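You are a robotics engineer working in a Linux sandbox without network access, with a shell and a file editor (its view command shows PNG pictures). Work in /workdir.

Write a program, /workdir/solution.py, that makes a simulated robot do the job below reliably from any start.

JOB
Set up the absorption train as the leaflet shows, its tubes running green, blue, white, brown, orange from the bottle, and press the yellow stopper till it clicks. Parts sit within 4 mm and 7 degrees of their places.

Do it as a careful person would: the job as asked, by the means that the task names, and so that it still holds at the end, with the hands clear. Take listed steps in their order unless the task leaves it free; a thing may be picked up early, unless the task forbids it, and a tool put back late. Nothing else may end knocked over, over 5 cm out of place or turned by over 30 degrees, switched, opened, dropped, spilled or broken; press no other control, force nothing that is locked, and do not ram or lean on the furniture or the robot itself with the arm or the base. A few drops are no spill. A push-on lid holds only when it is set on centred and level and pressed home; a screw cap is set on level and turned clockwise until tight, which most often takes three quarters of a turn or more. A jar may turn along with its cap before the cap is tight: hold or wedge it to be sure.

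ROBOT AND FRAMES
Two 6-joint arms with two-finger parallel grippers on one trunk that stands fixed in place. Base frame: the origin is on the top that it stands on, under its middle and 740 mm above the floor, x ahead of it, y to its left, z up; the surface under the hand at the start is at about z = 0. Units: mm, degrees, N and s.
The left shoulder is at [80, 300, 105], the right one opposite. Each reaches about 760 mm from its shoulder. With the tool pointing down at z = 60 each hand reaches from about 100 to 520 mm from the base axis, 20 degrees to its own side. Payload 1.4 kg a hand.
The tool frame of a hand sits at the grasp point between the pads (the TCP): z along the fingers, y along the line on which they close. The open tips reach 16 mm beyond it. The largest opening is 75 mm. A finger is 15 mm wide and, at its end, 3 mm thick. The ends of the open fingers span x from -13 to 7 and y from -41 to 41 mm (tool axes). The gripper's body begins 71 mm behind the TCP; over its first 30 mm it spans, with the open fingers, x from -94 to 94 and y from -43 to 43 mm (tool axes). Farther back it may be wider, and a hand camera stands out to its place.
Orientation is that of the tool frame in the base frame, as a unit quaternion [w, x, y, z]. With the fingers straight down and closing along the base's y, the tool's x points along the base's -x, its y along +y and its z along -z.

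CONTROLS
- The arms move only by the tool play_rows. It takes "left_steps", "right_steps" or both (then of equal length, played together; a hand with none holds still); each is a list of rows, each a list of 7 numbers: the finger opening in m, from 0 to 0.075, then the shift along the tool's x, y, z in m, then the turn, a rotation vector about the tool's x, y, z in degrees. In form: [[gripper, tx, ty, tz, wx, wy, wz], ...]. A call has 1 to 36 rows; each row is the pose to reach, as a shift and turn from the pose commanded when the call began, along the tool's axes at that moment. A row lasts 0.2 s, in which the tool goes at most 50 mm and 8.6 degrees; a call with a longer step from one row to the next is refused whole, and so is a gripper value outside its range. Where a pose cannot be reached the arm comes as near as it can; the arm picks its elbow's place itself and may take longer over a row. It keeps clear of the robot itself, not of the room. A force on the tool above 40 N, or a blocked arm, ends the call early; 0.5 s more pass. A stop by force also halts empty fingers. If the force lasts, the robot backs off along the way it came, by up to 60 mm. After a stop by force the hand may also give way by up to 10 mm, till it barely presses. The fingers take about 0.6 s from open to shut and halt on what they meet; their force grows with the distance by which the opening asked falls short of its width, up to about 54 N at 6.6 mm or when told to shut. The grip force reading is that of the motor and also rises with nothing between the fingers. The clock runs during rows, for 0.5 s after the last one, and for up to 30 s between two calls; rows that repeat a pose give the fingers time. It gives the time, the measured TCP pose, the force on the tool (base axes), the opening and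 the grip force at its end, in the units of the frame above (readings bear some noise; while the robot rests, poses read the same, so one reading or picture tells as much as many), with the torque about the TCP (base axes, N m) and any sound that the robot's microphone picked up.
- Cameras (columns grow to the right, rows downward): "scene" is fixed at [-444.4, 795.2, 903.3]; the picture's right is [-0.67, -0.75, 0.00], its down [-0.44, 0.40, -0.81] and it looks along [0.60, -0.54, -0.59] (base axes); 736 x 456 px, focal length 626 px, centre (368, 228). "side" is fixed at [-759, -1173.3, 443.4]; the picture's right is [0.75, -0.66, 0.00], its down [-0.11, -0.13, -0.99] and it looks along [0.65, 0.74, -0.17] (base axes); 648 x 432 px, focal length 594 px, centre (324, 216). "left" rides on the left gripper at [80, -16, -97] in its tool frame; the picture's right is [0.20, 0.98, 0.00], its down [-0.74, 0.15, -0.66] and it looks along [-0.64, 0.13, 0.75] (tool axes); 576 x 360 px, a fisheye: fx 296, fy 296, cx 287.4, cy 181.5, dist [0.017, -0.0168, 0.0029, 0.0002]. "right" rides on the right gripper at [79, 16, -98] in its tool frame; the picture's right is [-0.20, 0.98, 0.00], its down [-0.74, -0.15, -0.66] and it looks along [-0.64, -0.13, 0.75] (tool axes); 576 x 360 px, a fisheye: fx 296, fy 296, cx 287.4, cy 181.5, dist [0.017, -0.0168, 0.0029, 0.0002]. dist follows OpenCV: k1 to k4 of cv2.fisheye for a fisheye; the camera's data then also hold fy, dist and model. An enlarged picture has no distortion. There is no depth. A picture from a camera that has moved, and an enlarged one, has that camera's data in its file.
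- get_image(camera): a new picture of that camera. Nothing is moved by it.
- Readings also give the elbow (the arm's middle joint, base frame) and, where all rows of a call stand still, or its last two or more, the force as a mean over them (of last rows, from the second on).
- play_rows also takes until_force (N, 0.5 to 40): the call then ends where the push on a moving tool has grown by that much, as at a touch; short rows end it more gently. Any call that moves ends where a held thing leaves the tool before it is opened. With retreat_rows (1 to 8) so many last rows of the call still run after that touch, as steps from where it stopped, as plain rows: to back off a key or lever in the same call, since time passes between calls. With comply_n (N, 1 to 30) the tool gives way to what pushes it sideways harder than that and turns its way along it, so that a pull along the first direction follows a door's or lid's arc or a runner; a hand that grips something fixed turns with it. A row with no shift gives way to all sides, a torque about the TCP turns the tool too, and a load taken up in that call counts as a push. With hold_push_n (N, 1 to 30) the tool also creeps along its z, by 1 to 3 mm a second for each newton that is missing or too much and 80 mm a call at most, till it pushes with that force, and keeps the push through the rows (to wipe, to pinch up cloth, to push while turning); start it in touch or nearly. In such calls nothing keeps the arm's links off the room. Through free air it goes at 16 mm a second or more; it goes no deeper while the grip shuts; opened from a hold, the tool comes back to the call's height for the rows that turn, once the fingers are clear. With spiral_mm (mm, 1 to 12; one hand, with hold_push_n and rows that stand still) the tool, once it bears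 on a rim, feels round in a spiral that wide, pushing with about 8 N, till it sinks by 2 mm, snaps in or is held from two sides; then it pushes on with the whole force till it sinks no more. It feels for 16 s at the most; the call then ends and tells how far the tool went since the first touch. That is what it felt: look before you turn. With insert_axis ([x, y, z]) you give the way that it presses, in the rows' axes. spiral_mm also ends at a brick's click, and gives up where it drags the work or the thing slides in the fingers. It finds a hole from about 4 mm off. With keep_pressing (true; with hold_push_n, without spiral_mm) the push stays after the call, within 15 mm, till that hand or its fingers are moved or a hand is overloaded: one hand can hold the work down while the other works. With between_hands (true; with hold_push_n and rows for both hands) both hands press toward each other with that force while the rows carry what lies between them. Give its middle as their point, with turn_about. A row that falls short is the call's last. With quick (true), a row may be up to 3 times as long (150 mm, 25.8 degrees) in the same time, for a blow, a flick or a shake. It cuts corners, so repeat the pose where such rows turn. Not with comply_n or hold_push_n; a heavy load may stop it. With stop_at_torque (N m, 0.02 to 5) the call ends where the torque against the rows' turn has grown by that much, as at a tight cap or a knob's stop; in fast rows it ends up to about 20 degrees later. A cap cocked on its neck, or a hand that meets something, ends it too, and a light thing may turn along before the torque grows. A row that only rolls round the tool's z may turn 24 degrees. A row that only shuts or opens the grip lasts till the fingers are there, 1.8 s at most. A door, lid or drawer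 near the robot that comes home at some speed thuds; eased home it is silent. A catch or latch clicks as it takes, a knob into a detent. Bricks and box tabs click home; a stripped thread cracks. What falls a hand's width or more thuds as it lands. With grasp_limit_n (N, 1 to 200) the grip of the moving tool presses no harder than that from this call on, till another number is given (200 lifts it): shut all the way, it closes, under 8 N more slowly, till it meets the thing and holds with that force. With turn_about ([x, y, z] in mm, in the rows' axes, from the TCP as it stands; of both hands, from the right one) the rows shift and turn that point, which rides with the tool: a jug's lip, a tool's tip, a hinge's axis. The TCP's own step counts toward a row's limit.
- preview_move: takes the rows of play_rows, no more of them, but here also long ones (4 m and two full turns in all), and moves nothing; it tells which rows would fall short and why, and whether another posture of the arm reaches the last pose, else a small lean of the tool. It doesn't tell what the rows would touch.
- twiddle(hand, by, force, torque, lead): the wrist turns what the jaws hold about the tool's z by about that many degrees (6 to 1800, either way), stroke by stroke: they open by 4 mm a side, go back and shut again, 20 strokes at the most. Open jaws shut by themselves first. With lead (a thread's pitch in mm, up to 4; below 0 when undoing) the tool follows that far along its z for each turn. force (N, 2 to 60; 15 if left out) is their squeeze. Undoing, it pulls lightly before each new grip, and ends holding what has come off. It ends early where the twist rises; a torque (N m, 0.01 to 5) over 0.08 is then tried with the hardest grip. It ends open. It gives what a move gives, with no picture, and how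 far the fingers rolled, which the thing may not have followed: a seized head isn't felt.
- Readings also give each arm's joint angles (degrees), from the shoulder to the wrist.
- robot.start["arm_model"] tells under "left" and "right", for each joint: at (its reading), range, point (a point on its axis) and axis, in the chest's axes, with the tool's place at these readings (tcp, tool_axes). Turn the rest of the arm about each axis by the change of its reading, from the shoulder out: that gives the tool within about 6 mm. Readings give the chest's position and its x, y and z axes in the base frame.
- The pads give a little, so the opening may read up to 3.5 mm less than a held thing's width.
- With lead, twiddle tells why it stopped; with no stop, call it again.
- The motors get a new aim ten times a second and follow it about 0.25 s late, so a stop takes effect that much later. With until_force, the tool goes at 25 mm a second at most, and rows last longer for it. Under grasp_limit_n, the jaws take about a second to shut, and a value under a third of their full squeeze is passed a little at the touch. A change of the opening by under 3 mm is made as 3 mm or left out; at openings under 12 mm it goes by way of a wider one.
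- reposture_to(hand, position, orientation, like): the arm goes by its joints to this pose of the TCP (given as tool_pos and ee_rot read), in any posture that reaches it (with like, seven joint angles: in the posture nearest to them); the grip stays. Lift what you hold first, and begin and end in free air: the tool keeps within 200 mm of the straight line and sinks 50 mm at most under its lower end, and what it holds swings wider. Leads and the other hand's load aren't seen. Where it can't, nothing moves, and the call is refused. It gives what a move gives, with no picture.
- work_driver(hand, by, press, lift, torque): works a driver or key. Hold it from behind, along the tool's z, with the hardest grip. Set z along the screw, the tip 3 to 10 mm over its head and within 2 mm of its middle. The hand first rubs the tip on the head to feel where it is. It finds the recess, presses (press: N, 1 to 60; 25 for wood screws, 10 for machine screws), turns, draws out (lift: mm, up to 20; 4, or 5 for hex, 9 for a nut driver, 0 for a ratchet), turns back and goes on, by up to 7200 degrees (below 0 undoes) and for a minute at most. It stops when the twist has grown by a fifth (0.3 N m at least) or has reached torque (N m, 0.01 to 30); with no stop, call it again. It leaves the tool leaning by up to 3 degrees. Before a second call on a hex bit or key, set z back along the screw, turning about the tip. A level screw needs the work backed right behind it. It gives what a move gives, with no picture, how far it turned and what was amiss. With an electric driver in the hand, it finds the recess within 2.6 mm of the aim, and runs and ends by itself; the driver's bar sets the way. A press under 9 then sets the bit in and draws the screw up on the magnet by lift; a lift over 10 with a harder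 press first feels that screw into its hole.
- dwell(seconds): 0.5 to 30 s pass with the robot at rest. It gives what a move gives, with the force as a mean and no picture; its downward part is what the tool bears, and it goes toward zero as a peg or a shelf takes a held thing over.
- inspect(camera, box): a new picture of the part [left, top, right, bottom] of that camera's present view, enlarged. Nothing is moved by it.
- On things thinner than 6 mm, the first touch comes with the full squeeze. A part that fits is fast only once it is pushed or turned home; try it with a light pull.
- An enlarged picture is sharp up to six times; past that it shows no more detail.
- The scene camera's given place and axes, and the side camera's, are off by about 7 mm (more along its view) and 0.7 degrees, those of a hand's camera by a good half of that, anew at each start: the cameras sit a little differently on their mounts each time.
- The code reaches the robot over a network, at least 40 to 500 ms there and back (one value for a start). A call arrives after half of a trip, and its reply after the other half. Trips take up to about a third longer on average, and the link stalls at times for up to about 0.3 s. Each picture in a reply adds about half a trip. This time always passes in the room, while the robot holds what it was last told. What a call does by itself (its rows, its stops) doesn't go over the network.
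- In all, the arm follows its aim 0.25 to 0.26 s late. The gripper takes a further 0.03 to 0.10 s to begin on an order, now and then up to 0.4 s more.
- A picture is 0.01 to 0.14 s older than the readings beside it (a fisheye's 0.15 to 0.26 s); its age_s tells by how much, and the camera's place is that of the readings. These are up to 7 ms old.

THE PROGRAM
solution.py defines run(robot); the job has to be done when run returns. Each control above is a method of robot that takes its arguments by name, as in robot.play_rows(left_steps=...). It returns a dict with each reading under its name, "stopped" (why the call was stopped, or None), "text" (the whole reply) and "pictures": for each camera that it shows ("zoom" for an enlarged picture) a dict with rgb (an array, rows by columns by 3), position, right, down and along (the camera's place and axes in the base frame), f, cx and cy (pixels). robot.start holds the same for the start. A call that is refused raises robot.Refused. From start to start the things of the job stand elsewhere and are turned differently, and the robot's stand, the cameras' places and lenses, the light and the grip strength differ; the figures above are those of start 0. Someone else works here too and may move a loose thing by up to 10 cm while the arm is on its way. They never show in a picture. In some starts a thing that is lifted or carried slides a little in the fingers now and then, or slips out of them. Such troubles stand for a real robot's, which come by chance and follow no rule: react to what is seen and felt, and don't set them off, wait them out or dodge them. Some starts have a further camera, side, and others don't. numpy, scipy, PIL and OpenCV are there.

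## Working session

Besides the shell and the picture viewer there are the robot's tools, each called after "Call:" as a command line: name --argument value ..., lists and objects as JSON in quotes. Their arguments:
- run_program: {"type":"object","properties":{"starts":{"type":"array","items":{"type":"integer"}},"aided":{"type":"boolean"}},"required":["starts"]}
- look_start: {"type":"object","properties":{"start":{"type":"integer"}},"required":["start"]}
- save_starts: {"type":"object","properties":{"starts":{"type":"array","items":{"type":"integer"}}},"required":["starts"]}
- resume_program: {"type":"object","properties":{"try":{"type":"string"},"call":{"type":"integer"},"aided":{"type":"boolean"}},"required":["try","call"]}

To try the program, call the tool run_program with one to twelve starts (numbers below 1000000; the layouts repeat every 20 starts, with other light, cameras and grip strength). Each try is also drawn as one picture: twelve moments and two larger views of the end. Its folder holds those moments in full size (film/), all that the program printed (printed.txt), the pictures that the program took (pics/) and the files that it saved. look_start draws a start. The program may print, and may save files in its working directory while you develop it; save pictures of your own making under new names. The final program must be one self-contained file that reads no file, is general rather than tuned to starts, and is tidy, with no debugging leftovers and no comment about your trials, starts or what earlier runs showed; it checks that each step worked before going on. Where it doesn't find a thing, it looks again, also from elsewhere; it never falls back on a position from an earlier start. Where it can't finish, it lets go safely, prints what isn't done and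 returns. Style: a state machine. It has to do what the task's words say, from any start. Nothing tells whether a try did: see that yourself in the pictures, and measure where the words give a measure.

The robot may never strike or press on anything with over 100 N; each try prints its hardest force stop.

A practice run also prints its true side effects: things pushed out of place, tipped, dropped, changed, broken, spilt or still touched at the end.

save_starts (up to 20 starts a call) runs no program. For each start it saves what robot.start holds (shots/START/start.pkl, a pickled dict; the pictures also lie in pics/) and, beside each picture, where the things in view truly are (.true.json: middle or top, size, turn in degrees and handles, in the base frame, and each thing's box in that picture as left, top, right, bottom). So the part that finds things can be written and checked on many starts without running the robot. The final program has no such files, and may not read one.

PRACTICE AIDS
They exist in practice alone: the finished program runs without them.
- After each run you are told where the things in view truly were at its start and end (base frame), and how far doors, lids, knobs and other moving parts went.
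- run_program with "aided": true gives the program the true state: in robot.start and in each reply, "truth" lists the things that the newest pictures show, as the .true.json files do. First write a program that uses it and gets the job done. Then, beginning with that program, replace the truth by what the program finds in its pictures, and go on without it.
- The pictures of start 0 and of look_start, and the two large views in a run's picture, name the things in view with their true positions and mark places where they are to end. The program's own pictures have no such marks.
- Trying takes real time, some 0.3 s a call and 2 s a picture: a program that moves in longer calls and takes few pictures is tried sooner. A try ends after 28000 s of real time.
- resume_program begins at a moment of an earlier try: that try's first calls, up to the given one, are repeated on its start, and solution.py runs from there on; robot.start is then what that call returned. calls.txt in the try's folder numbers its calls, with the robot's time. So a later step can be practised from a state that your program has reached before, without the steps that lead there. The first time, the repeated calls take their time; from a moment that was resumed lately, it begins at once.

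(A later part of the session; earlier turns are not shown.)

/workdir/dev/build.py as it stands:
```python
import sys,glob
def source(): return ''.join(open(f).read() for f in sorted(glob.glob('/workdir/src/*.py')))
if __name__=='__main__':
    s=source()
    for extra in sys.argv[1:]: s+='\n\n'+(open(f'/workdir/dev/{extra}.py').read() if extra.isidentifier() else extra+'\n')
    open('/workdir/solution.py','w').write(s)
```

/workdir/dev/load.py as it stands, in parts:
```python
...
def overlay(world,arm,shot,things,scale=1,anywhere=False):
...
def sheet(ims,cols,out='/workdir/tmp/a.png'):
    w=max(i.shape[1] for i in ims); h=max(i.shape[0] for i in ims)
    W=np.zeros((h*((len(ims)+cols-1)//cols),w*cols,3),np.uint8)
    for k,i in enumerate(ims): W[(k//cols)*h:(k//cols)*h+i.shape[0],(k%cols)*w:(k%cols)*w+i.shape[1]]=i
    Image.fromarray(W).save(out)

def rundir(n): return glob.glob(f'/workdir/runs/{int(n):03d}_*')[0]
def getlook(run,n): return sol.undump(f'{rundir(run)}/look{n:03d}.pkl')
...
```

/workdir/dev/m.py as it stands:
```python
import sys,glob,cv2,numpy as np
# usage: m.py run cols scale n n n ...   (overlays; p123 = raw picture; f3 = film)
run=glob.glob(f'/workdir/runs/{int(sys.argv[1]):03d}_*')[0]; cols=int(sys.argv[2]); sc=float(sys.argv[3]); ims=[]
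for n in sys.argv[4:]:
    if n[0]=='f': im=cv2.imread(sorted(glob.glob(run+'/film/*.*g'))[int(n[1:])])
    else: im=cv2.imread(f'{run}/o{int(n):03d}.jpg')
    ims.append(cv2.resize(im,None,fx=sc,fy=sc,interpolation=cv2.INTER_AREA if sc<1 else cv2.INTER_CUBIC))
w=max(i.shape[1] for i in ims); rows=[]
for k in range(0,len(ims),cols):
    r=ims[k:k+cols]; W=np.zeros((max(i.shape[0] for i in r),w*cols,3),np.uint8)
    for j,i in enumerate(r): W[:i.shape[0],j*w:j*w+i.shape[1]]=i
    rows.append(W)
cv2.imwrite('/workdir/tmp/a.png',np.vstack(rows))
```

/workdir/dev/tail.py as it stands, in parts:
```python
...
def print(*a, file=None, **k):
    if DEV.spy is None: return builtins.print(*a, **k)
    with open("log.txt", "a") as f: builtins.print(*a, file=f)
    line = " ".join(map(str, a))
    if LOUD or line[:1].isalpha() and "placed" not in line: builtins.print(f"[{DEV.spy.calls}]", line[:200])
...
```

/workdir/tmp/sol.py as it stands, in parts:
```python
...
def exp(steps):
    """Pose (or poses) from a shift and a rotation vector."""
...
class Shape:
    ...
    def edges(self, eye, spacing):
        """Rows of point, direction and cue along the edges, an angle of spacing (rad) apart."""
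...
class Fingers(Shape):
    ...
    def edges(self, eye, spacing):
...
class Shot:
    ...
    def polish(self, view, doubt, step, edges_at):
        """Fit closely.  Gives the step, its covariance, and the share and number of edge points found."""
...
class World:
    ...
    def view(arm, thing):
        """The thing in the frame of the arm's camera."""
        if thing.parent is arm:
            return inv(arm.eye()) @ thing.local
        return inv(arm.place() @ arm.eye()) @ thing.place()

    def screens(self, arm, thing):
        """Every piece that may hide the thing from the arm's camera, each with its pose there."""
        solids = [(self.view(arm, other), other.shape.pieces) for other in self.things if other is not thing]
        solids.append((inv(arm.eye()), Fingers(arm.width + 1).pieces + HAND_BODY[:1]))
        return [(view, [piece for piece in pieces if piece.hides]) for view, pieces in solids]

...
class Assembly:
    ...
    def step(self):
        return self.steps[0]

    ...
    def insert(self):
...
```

```bash
cd /workdir; python3 - <<'E'
import re
s=open('dev/m.py').read()
s=s.replace("run=glob.glob(f'/workdir/runs/{int(sys.argv[1]):03d}_*')[0];","R=lambda r:glob.glob('/workdir/runs/%03d_start%s'%(int(r.split('.')[0]),r.split('.')[1] if '.' in r else '*'))[0]; run=R(sys.argv[1]);")
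s=s.replace("    if n[0]=='f'","    if ':' in n: run=R(n.split(':')[0]); n=n.split(':')[1]\n    if n[0]=='f'")
open('dev/m.py','w').write(s)
s=open('dev/load.py').read()
s=s.replace("def rundir(n): return glob.glob(f'/workdir/runs/{int(n):03d}_*')[0]","def rundir(r): r=str(r); return glob.glob('/workdir/runs/%03d_start%s'%(int(r.split('.')[0]),r.split('.')[1] if '.' in r else '*'))[0]")
open('dev/load.py','w').write(s)
E
cut -c1-140 runs/021_start6/log.txt | tail -22; cut -c1-140 runs/021_start8/log.txt; ls runs/021_start6 runs/021_start8 | grep jpg
```

```text
  (9) l n=6 at [222.1 368.  191.6] lag [-1.6 -0.8  0.1 -0.  -0.2 -0.2] F [ 1.1 -0.4  1.3] w 74.9 g 0.1   
    [10] l fingers 0.71 d=[-0.  0.  0.  0. -0. -0.]
    [10] l bottle 0.73 d=[-1.3 -2.7  0.5 -0.5  0.1  0.3]
  (11) l n=8 at [279.5 375.7 183.8] lag [-1.7 -0.3  0.2  0.   0.3  0.3] F [ 0.  -0.4 -2.2] w 74.9 g 0.1   
    [12] l tube stand 0.66 d=[-0.3 -3.3 -1.1 -0.4 -0.2  0.4]
    [12] l tube 0.52 d=[-0.1  0.1  0.8 -1.5  0.7  0.5]
    [12] l tube 0.55 d=[-0.1 -0.2  1.1 -1.6  0.7  0.5]
    [12] l tube 0.69 d=[ 0.9 -0.1  1.2 -1.5 -0.1  0.5]
    [12] l tube 0.63 d=[ 0.7 -0.5  1.3 -1.8 -0.3  0.7]
    [12] l tube 0.71 d=[ 0.5 -0.8  1.3 -1.9 -0.3  0.2]
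[array([47.5, 58.5, 77.5]), array([61. , 55.5, 49.5]), array([94.5, 69.5, 47.5]), array([48.5, 75. , 59. ]), array([120. , 127.5, 125. ])] (
  (13) l n=11 at [199.  150.3 200.3] lag [-1.9  2.  -2.   0.1  0.3  0.1] F [0.  0.  0.4] w 74.9 g 0.0   
    [14] l fingers 0.87 d=[ 0.  0. -0.  0.  0.  0.]
    [14] l rack 0.83 d=[  1.2 -22.5   2.2  -0.4  -0.9  -9.5]
  (15) l n=5 at [158.4 108.6 204.1] lag [-0.9  0.3  0.2 -0.2  0.   0. ] F [-0.2  0.6 -1.2] w 74.9 g 0.1   
    [16] l fingers 0.96 d=[ 0. -0. -0. -0. -0. -0.]
    [16] l rack 0.80 d=[ 0.4 -1.5 -0.1 -0.4 -0.   0.1]
  (17) l n=13 at [279.3 454.4 247.9] lag [-2.9  0.2 -2.8 -0.2  0.2  0. ] F [-0.9 -1.8 -4.5] w 74.9 g 0.1   
survey: the tray wasn't found
== give_up  call 17 t=33.4
Not done: 
real 5.120879868
== survey  call 0 t=0
  (1) l n=5 at [399.  295.7 204.5] lag [ 1.2 -0.6 -0.5 -0.1  0.3 -0.1] F [2.9 0.6 2. ] w 75.0 g 0.1   
  (2) r n=8 at [ 250.5 -485.6  205.1] lag [0.1 0.6 0.1 0.  0.1 0.2] F [ 0.3 -0.9  1.6] w 75.0 g 0.0   
  (3) l n=7 at [248.2 360.8 179.6] lag [ 2.4  0.8  0.3  0.2 -0.2  0.2] F [0.6 0.1 0.2] w 75.0 g 0.0   
    [4] l fingers 0.96 d=[-0.9 -1.3 -0.1  0.1  0.  -0.1]
    [4] l tube stand 0.00 d=[-0.  0.  0.  0.  0. -0.]
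  (5) l n=6 at [277.3 322.  178.7] lag [-0.  -0.3 -0.7 -0.4 -0.2 -0.2] F [-1.   0.2 -1.5] w 75.0 g 0.1   
    [6] l fingers 0.96 d=[ 0.   0.   0.   0.1  0.  -0. ]
    [6] l tube stand 0.00 d=[-0.  0.  0.  0.  0.  0.]
  (7) l n=11 at [239.4 421.9 179.5] lag [ 0.   0.3 -0.4  0.2  0.1  0.2] F [1.1 0.5 0.7] w 75.0 g 0.1   
    [8] l fingers 0.74 d=[ 0. -0. -0.  0.  0.  0.]
    [8] l tube stand 0.47 d=[120.8 -32.4   1.9  -1.8  -0.6  -1. ] 2s
  (9) l n=10 at [231.2 214.9 171.2] lag [-1.2  0.  -0.2 -0.2  0.  -0. ] F [ 0.2 -0.1  0. ] w 75.0 g 0.0   
    [10] l fingers 0.93 d=[-0.  0. -0.  0.  0.  0.]
    [10] l tube stand 0.56 d=[ 8.3 -6.  -7.  -0.8 -1.4 -0. ]
survey: the bottle wasn't found
== give_up  call 10 t=18.7
Not done: 
real 5.025025349
o004.jpg
o006.jpg
o008.jpg
o010.jpg
o012.jpg
o014.jpg
o016.jpg
o004.jpg
o006.jpg
o008.jpg
o010.jpg
```

```bash
cd /workdir; python3 dev/m.py 21.8 3 1 4 6 8 10 21.6:4 21.6:14
```

```text
(no output)
```

View /workdir/tmp/a.png

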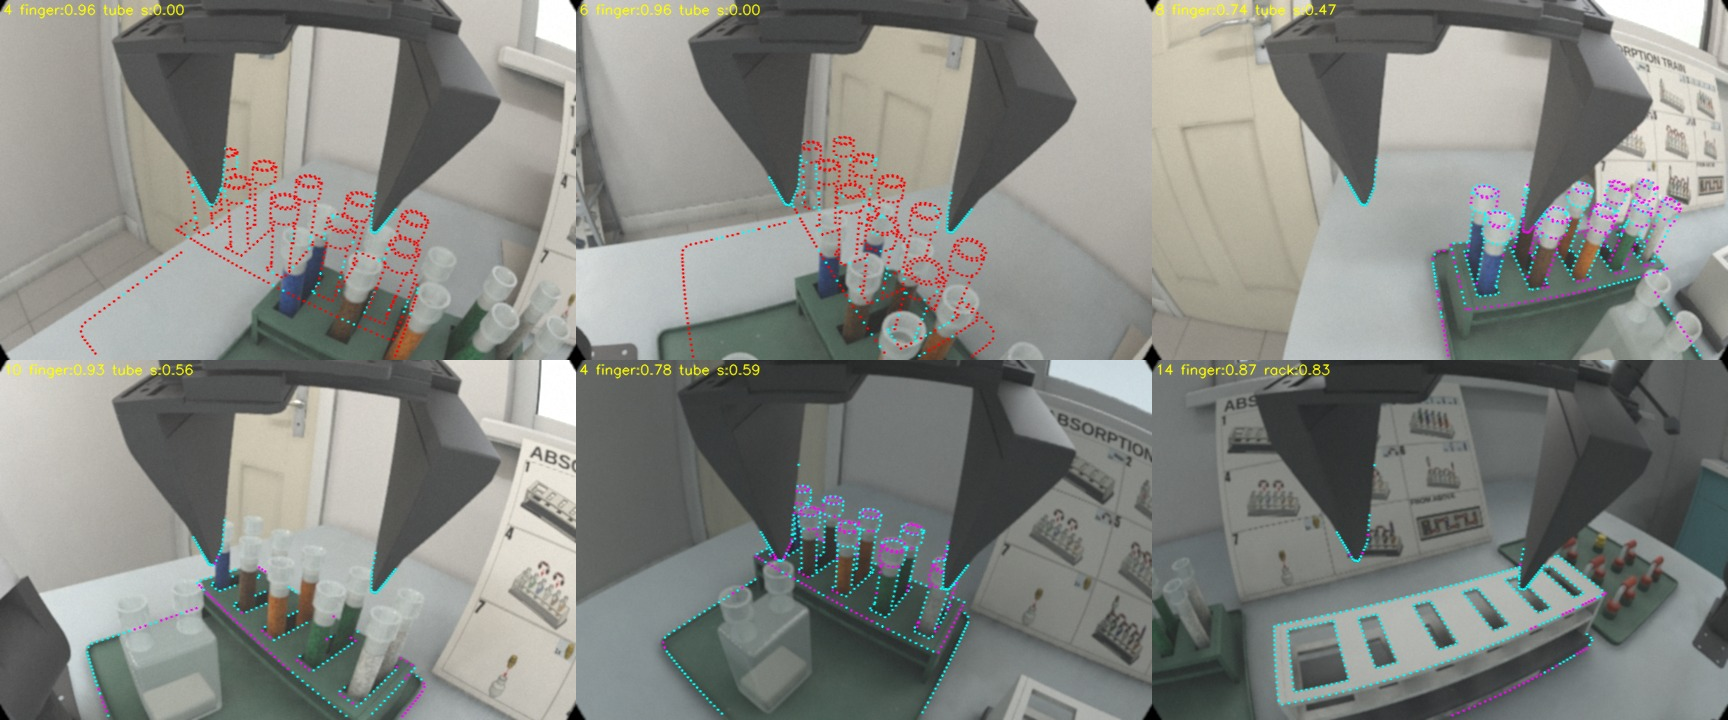

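```bash
cd /workdir; for s in 1 7; do echo START $s; sed -n '/== approach bottle/,$p' runs/021_start$s/log.txt | cut -c1-130; done; echo START 3; sed -n '/== approach bridge/,$p' runs/021_start3/log.txt | cut -c1-130
```

```text
START 1
== approach bottle call 26 t=42.0
  (27) l n=8 at [282.4 380.1 125.9] lag [-0.6  1.7  2.5 -0.1 -0.2  0.3] F [1.6 0.3 2.7] w 56.0 g 0.0   
    [28] l tube stand 0.78 d=[-1.1 -1.7  0.5 -0.   0.1  0.2]
    [28] l bottle 0.82 d=[-0.4  1.5 -1.   0.3 -0.   0. ]
   grasp az 0 tilt 15 point [ 0.  0. 88.]
== grasp bottle call 28 t=44.8
  (29) l n=1 at [282.1 376.5 121.9] lag [-0.5  0.8  1.1 -0.1  0.1  0.2] F [-0.9  0.3 -1.4] w 56.0 g 0.0   
  (30) l n=3 at [282.5 376.   93.3] lag [ 0.   0.2  2.6 -0.  -0.2  0. ] F [-0.2  0.3  1.3] w 56.0 g 0.0   
    [31] l bottle 0.82 d=[-0.2  0.7  0.1  0.2  0.  -0. ]
    [31] l fingers 0.00 d=[ 0.  0.  0. -0.  0.  0.]
  (32) l n=3 at [282.  376.   92.8] lag [ 0.   0.3  2.2  0.1 -0.2  0. ] F [-0.7  0.2  1.1] w 39.5 g 50.9 {'grasp_limit_n': 50}  
== lift bottle call 32 t=49.2
  (33) l n=2 at [280.8 375.3 107.7] lag [-1.3 -0.3 -3.1 -0.3  0.5  0.1] F [-0.7  0.1 -2.8] w 39.5 g 50.6   
    [34] l bottle 0.81 d=[ 0.3  0.   0.7  0.1  0.1 -0.1]
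== carry bottle call 34 t=50.2
  (35) l n=10 at [275.4 195.1 183.7] lag [-1.3  0.3 -2.1 -0.1  0.5  0.1] F [-1.2  0.1 -2.2] w 39.5 g 51.0   
    [36] l rack 0.92 d=[ 0.8  1.3  0.1 -0.  -0.2  0. ]
    [36] l bottle 0.72 d=[ 0.   0.  -0.   0.1  0.  -0. ]
== insert bottle call 36 t=53.7
  (37) l n=4 at [320.4 192.  180.6] lag [-2.2  0.3 -2.8  0.7  0.7  0.4] F [-2.8  0.9 -3.2] w 39.5 g 50.9   
    [38] l rack 0.93 d=[ 0.2  1.1  0.7  0.1 -0.2  0.1]
    [38] l bottle 0.76 d=[-0.1 -0.1  0.  -0.   0.1  0. ]
  (39) l n=3 at [316.2 187.2 176.8] lag [-1.5 -0.1 -3.   0.2  1.4 -0.1] F [ 1.2 -0.4 -1.3] w 39.5 g 51.0   
  (40) l n=1 at [316.4 187.3 176.5] lag [-0.9 -0.2 -3.5 -0.1  1.4 -0.1] F [ 0.3  0.6 -0.1] w 39.5 g 51.1   
  (41) l n=1 at [315.2 187.3 177.3] lag [-1.7 -0.4 -3.2  0.2  1.2 -0.4] F [ 0.8  0.  -0.8] w 39.5 g 51.1   
    [42] l rack 0.95 d=[ 0.2  0.1  0.1  0.  -0.  -0. ]
    [42] l bottle 0.74 d=[ 0.1  0.   0.   0.  -0.1  0.2]
[-0.4  0.   0.1  0.1 -0.1 -0.1]
  (43) l n=4 at [315.8 187.6 170.1] lag [-1.5 -0.3 -0.4  0.1  1.1 -0.4] F [ 1.8 -0.4  2.1] w 39.5 g 51.0   
[ 0.4 -0.1  2.8 -0.  -0.2 -0.1]
65.27641589612628
  (44) l n=11 at [313.2 186.1 160.1] lag [ 1.4  3.   0.1  1.2 -0.3  0.1] F [1.1 0.3 1.2] w 39.5 g 51.1   
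55.37172569336175
  (45) l n=9 at [320.4 193.3 148. ] lag [-2.4  0.6 -2.7  0.4  0.6  0.1] F [-1.  -0.6 -0.3] w 39.5 g 51.2   
42.53911938545602
  (46) l n=7 at [317.6 194.3 133.9] lag [-5.3  1.5 33.7 -0.6 -2.8  0. ] F [-4.8  0.8 21.9] w 39.5 g 50.8   
28.626783262429143
    [47] l rack 0.95 d=[-0.4  0.2 -3.3 -0.3  0.   0.2]
    [47] l bottle 0.79 d=[-0.3  0.  -0.   0.   0.2 -0.2]
31.82957386625111
== release bottle call 47 t=67.7
  (48) l n=5 at [316.9 194.7 140.4] lag [-1.9  0.3  2.3 -0.   0.6 -0.1] F [ 2.3 -0.9  2.2] w 39.5 g 50.6   
  (49) l n=3 at [318.3 193.6 139.6] lag [-0.4 -0.8  1.6 -0.1  0.3 -0.3] F [ 0.9 -0.6  1.2] w 56.4 g 0.0   
  (50) l n=3 at [318.  194.  167.7] lag [-0.4  0.3 -1.2 -0.   0.   0.1] F [-3.4  0.6 -2.9] w 56.4 g 0.0   
== check bottle call 50 t=72.3
    [51] l rack 0.83 d=[-0.4 -0.3  2.1 -0.  -0.1 -0.1]
    [51] l bottle 0.00 d=[-0.  0.  0. -0. -0. -0.]
check: the bottle isn't on its seat
== give_up bottle call 51 t=72.3
Not done: bottle, green tube, blue tube, white tube, brown tube, orange tube, bridge, bridge, bridge, bridge, bridge, guard tube, 
real 9.115074098
START 7
== approach bottle call 26 t=46.8
  (27) l n=8 at [240.6 476.6 124.4] lag [ 0.   0.4  1.5 -0.  -0.6 -0. ] F [ 0.2 -0.5  0.8] w 56.0 g 0.0   
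    [28] l tube stand 0.77 d=[-1.7  1.   0.8 -0.1  0.1  0.2]
    [28] l bottle 0.74 d=[ 0.  -0.7 -1.1  0.4 -0.  -0. ]
   grasp az -2 tilt 15 point [ 0.  0. 88.]
== grasp bottle call 28 t=49.7
  (29) l n=1 at [238.3 476.6 122.9] lag [ 0.9 -0.3  1.7 -0.1 -0.5 -0.1] F [-0.4  1.1  1.4] w 56.0 g 0.0   
  (30) l n=3 at [236.6 476.1  92.8] lag [ 0.1 -1.3  2.2 -0.3 -0.4 -0.2] F [1.  0.7 1.4] w 56.0 g 0.0   
    [31] l bottle 0.79 d=[ 0.2  0.6  0.1  0.1 -0.  -0.1]
    [31] l fingers 0.00 d=[ 0. -0. -0. -0. -0. -0.]
  (32) l n=3 at [236.7 476.7  91.6] lag [ 0.4 -0.8  1.1  0.1 -0.2 -0.3] F [-0.2  1.2  0.2] w 39.6 g 44.8 {'grasp_limit_n': 50}  
== lift bottle call 32 t=54.9
  (33) l n=2 at [235.5 475.  106.4] lag [-1.  -2.5 -3.1 -0.7  0.1 -0.1] F [-0.5  0.  -2. ] w 39.6 g 44.2   
    [34] l bottle 0.77 d=[ 1.1  0.2  0.8  0.1 -0.2 -0.2]
== carry bottle call 34 t=56.0
  (35) l n=11 at [244.9 285.4 181.2] lag [-4.7 -0.2 -3.8 -0.4  0.7 -0.4] F [ 0.1  0.2 -2.2] w 39.6 g 44.5   
    [36] l rack 0.91 d=[-0.8  0.4 -0.4  0.1 -0.1  0.1]
    [36] l bottle 0.73 d=[ 0.1 -0.1  0.  -0.   0.   0.1]
== insert bottle call 36 t=59.9
  (37) l n=4 at [291.8 279.5 182.4] lag [-4.4 -0.5 -1.2 -0.4  1.1  0.1] F [-1.9  0.2 -1.2] w 39.6 g 44.1   
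    [38] l rack 0.93 d=[-0.1 -0.1 -0.5 -0.1  0.  -0. ]
    [38] l bottle 0.70 d=[ 0. -0.  0.  0.  0.  0.]
  (39) l n=3 at [289.  274.4 177.3] lag [-2.5 -1.2 -0.8 -0.5  1.  -0.1] F [ 0.8 -0.1 -0.2] w 39.6 g 44.4   
  (40) l n=1 at [288.1 275.1 176.1] lag [-2.4 -0.8 -1.6 -0.2  1.  -0.2] F [ 0.9  1.  -0.4] w 39.6 g 44.7   
    [41] l rack 0.96 d=[-0.4  0.5 -0.2  0.1  0.   0. ]
    [41] l bottle 0.71 d=[-0.   0.1  0.   0.   0.   0. ]
[ 0.3  0.3 -0.3  0.2  0.1 -0.2]
  (42) l n=4 at [286.7 275.8 169.6] lag [-3.2 -0.3  1.5 -0.1  0.5 -0.3] F [ 0.6 -1.4  4.2] w 39.6 g 44.9   
[ 0.3  0.9  3.1  0.2 -0.5 -0.1]
65.56059380791703
  (43) l n=10 at [284.  273.5 169.1] lag [-0.1  2.1 11.3  0.7 -1.3 -0.1] F [-1.2 -0.8 10.3] w 39.6 g 44.3   
65.18400440256211
  (44) l n=8 at [293.8 280.  166.8] lag [-1.7 -0.5 17.6 -0.1 -2.9  0.1] F [-4.4  0.8 12.6] w 39.6 g 44.1   
62.14908175871682
insert: the bottle doesn't go in
== give_up bottle call 44 t=71.8
Not done: bottle, green tube, blue tube, white tube, brown tube, orange tube, bridge, bridge, bridge, bridge, bridge, guard tube, 
real 8.28532305
START 3
== approach bridge call 157 t=258.5
  (158) l n=18 at [280.4 455.7 247.4] lag [-0.6  1.  -0.4 -0.2  0.3  0.1] F [-0.2 -0.4 -0.3] w 36.7 g 0.1   
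  (159) r n=9 at [ 217.1 -314.8   82.2] lag [ 2.1  1.1  1.2  0.3 -0.6 -0. ] F [ 0.2 -0.4  0.3] w 29.5 g 0.1   
    [160] r tray 0.78 d=[ 1.2 -3.2 -3.7 -0.2 -1.8  1.3]
    [160] r bridge 0.87 d=[-1.7 -0.   1.7 -0.6  1.4 -0.8]
   grasp az -91 tilt 34 point [ 0.  0. 44.]
== grasp bridge call 160 t=266.6
  (161) r n=1 at [ 214.5 -315.2   81. ] lag [ 1.8  1.3  1.   0.1 -0.7 -0.2] F [ 0.3 -0.8  0.9] w 29.5 g 0.1   
  (162) r n=3 at [ 212.8 -314.9   50.4] lag [ 0.7  1.7  1.3  0.  -0.5  0.1] F [1.9 0.5 2. ] w 29.5 g 0.0   
    [163] r bridge 0.89 d=[-1.3  2.6  0.1  0.1  0.  -0.1]
    [163] r fingers 0.87 d=[-0.   0.1  0.1  0.1  0.   0.1]
  (164) r n=1 at [ 211.2 -316.9   48.5] lag [-1.8 -0.5 -0.3 -0.5  0.3  0.3] F [-2.3 -0.6 -1.4] w 29.5 g 0.1   
  (165) r n=1 at [ 212.5 -316.1   48.9] lag [-2.2 -0.9 -0.9 -0.4  0.6  0.1] F [-0.2 -0.3 -0.1] w 29.5 g 0.1   
  (166) r n=1 at [ 213.5 -315.    49.3] lag [-2.1 -0.4 -1.3 -0.3  0.6  0. ] F [-0.4  0.9 -0.9] w 29.5 g 0.0   
  (167) r n=3 at [ 213.5 -315.5   49.5] lag [-2.1 -0.9 -1.1 -0.3  0.6  0. ] F [0.3 0.  1. ] w 11.0 g 54.8 {'grasp_limit_n': 50}  
== lift bridge call 167 t=275.0
  (168) r n=3 at [ 216.2 -315.1   77.7] lag [ 0.6 -0.1 -2.7 -0.2  0.3  0. ] F [-0.1 -0.6 -0.9] w 11.3 g 53.4   
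    [169] r bridge 0.53 d=[ 3.4 -2.1 -1.4 -1.2 -0.9 -0.2]
== carry bridge call 169 t=276.5
  (170) r n=28 at [291.1 101.3 198.4] lag [-1.1 -1.9 -0.6  0.  -0.2 -0.3] F [-1.2 -0.8 -1.5] w 11.0 g 53.9   
    [171] r rack 0.89 d=[ 1.8  1.  -2.1 -0.2 -0.4 -0.1]
    [171] r green tube 0.79 d=[-0.3 -0.2 -0.4 -0.2  0.1  0.1]
    [171] r blue tube 0.79 d=[-0.2  0.  -0.2 -0.5  0.   0. ]
    [171] r bridge 0.64 d=[-0.4  0.   0.3 -0.1  0.2  0.1]
== insert bridge call 171 t=283.6
  (172) r n=1 at [291.  103.2 195.5] lag [-1.8 -1.7  0.8 -0.1 -0.2 -0.2] F [0.2 1.2 1. ] w 11.3 g 53.5   
    [173] r rack 0.94 d=[ 0.5  0.6  0.1  0.  -0.1 -0. ]
    [173] r green tube 0.82 d=[ 0.2  0.1 -0.1 -0.  -0.  -0. ]
    [173] r blue tube 0.76 d=[ 0.  -0.   0.1 -0.1  0.   0.1]
    [173] r bridge 0.56 d=[ 0.2 -0.  -0.1  0.  -0.1  0. ]
  (174) r n=1 at [292.1 103.9 181.4] lag [-1.2 -1.  -3.1 -0.4  0.1 -0.2] F [-3.9 -3.1 -3.6] w 11.0 g 54.1   
  (175) r n=1 at [291.2 104.8 185. ] lag [-1.9  0.1 -1.7 -0.3  0.1  0. ] F [ 1.   2.6 -0.1] w 11.0 g 53.2   
  (176) r n=1 at [292.8 104.1 184.8] lag [-0.6  0.4 -1.7 -0.3  0.2  0.1] F [-0.9  0.3 -1. ] w 11.0 g 53.6   
  (177) r n=1 at [293.1 103.9 184.8] lag [ 0.4  0.6 -1.6 -0.3  0.2  0.1] F [ 0.8  0.8 -0.3] w 11.3 g 54.4   
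  (178) r n=1 at [292.3 103.2 183.5] lag [ 0.5  0.2 -3.  -0.4  0.3  0.1] F [1.2 1.8 0.7] w 11.0 g 53.5   
  (179) r n=4 at [291.3 102.2 180.3] lag [-0.2 -1.   8.   0.8 -0.6 -0. ] F [1.5 0.5 3.5] w 11.3 g 53.4   
10.66505179946634
insert: the bridge doesn't go in
== give_up bridge call 179 t=293.4
Not done: bridge, bridge, bridge, bridge, bridge, guard tube, funnel, stopper, stopper
real 33.522527998
```

```bash
cd /workdir; python3 dev/m.py 21.3 3 1 163 169 173 21.1:47 21.7:41 21.1:f11
```

```text
(no output)
```

View /workdir/tmp/a.png

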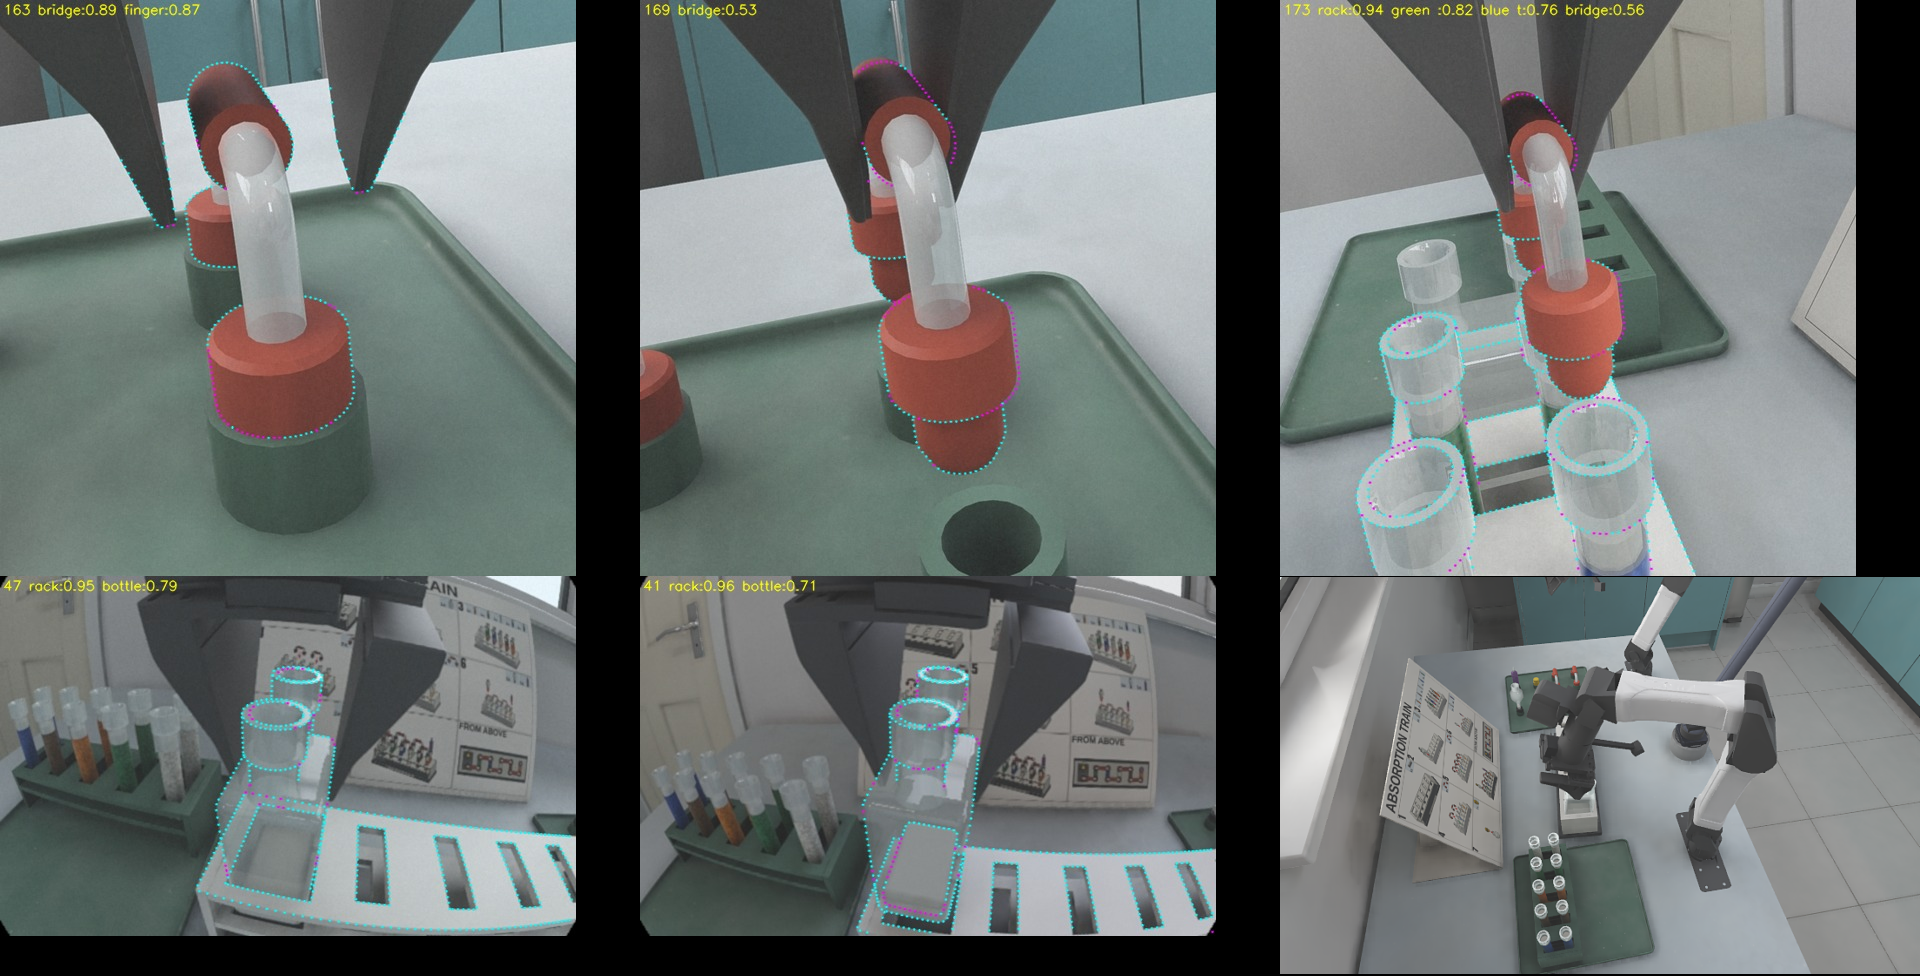

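```bash
cd /workdir; cat > tmp/b1.py <<'E'
import sys; sys.path.insert(0,'dev')
from load import *
a,arm,sh=getlook('21.3',169); t=a.step.part; w=a.world
v0=w.view(arm,t); scr=w.screens(arm,t); ims=[overlay(w,arm,sh,[t],1.5)]
l0=t.local.copy(); at=lambda v:w.edges(sh,t,v,scr)
D=np.diag([3,2,2,2,2,2])**2
res=[]
for dx in (-4,-2,0,2,4):
  for dy in (-2,0):
    st,left,share,n=sh.polish(v0,D,np.array([dx,dy,0,0,0,0.]),at); res.append((share,st)); print(dx,dy,st,round(share,2),round(n),np.sqrt(np.diag(left)))
st=max(res,key=lambda r:r[0])[1]; t.local=l0@exp(st); ims.append(overlay(w,arm,sh,[t],1.5))
sheet(ims,2)
E
python3 tmp/b1.py
```

```text
-4 -2 [-4.53 -1.53  0.41 -0.25  0.61 -0.33] 0.13 26 [0.38 0.06 0.16 0.17 0.22 0.07]
-4 0 [-6.39  0.18  1.59 -0.87  0.81 -1.16] 0.17 32 [0.39 0.17 0.11 0.17 0.28 0.26]
-2 -2 [-2.32 -1.87  0.1  -1.05  0.67 -0.21] 0.16 31 [0.28 0.06 0.15 0.19 0.19 0.07]
-2 0 [-3.29 -0.46  0.9  -1.01  0.71 -0.86] 0.21 38 [0.28 0.13 0.08 0.13 0.2  0.22]
0 -2 [ 2.3  -2.07 -0.79 -1.07 -0.57 -0.2 ] 0.49 87 [0.19 0.04 0.11 0.13 0.08 0.06]
0 0 [ 1.26 -1.75 -0.12 -1.77 -0.42 -0.9 ] 0.48 86 [0.17 0.04 0.08 0.09 0.1  0.08]
2 -2 [ 3.3  -2.11 -1.34 -0.96 -0.81 -0.19] 0.51 90 [0.2  0.04 0.11 0.1  0.08 0.06]
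2 0 [ 2.96 -0.38 -0.44  0.15 -0.35  0.08] 0.21 38 [0.22 0.1  0.08 0.14 0.16 0.15]
4 -2 [ 4.24 -2.17 -0.91 -1.03  1.11 -0.14] 0.25 42 [0.29 0.04 0.15 0.12 0.25 0.07]
4 0 [ 5.75 -0.34 -1.05  0.7  -1.22  0.5 ] 0.19 34 [0.27 0.13 0.08 0.16 0.18 0.2 ]
```

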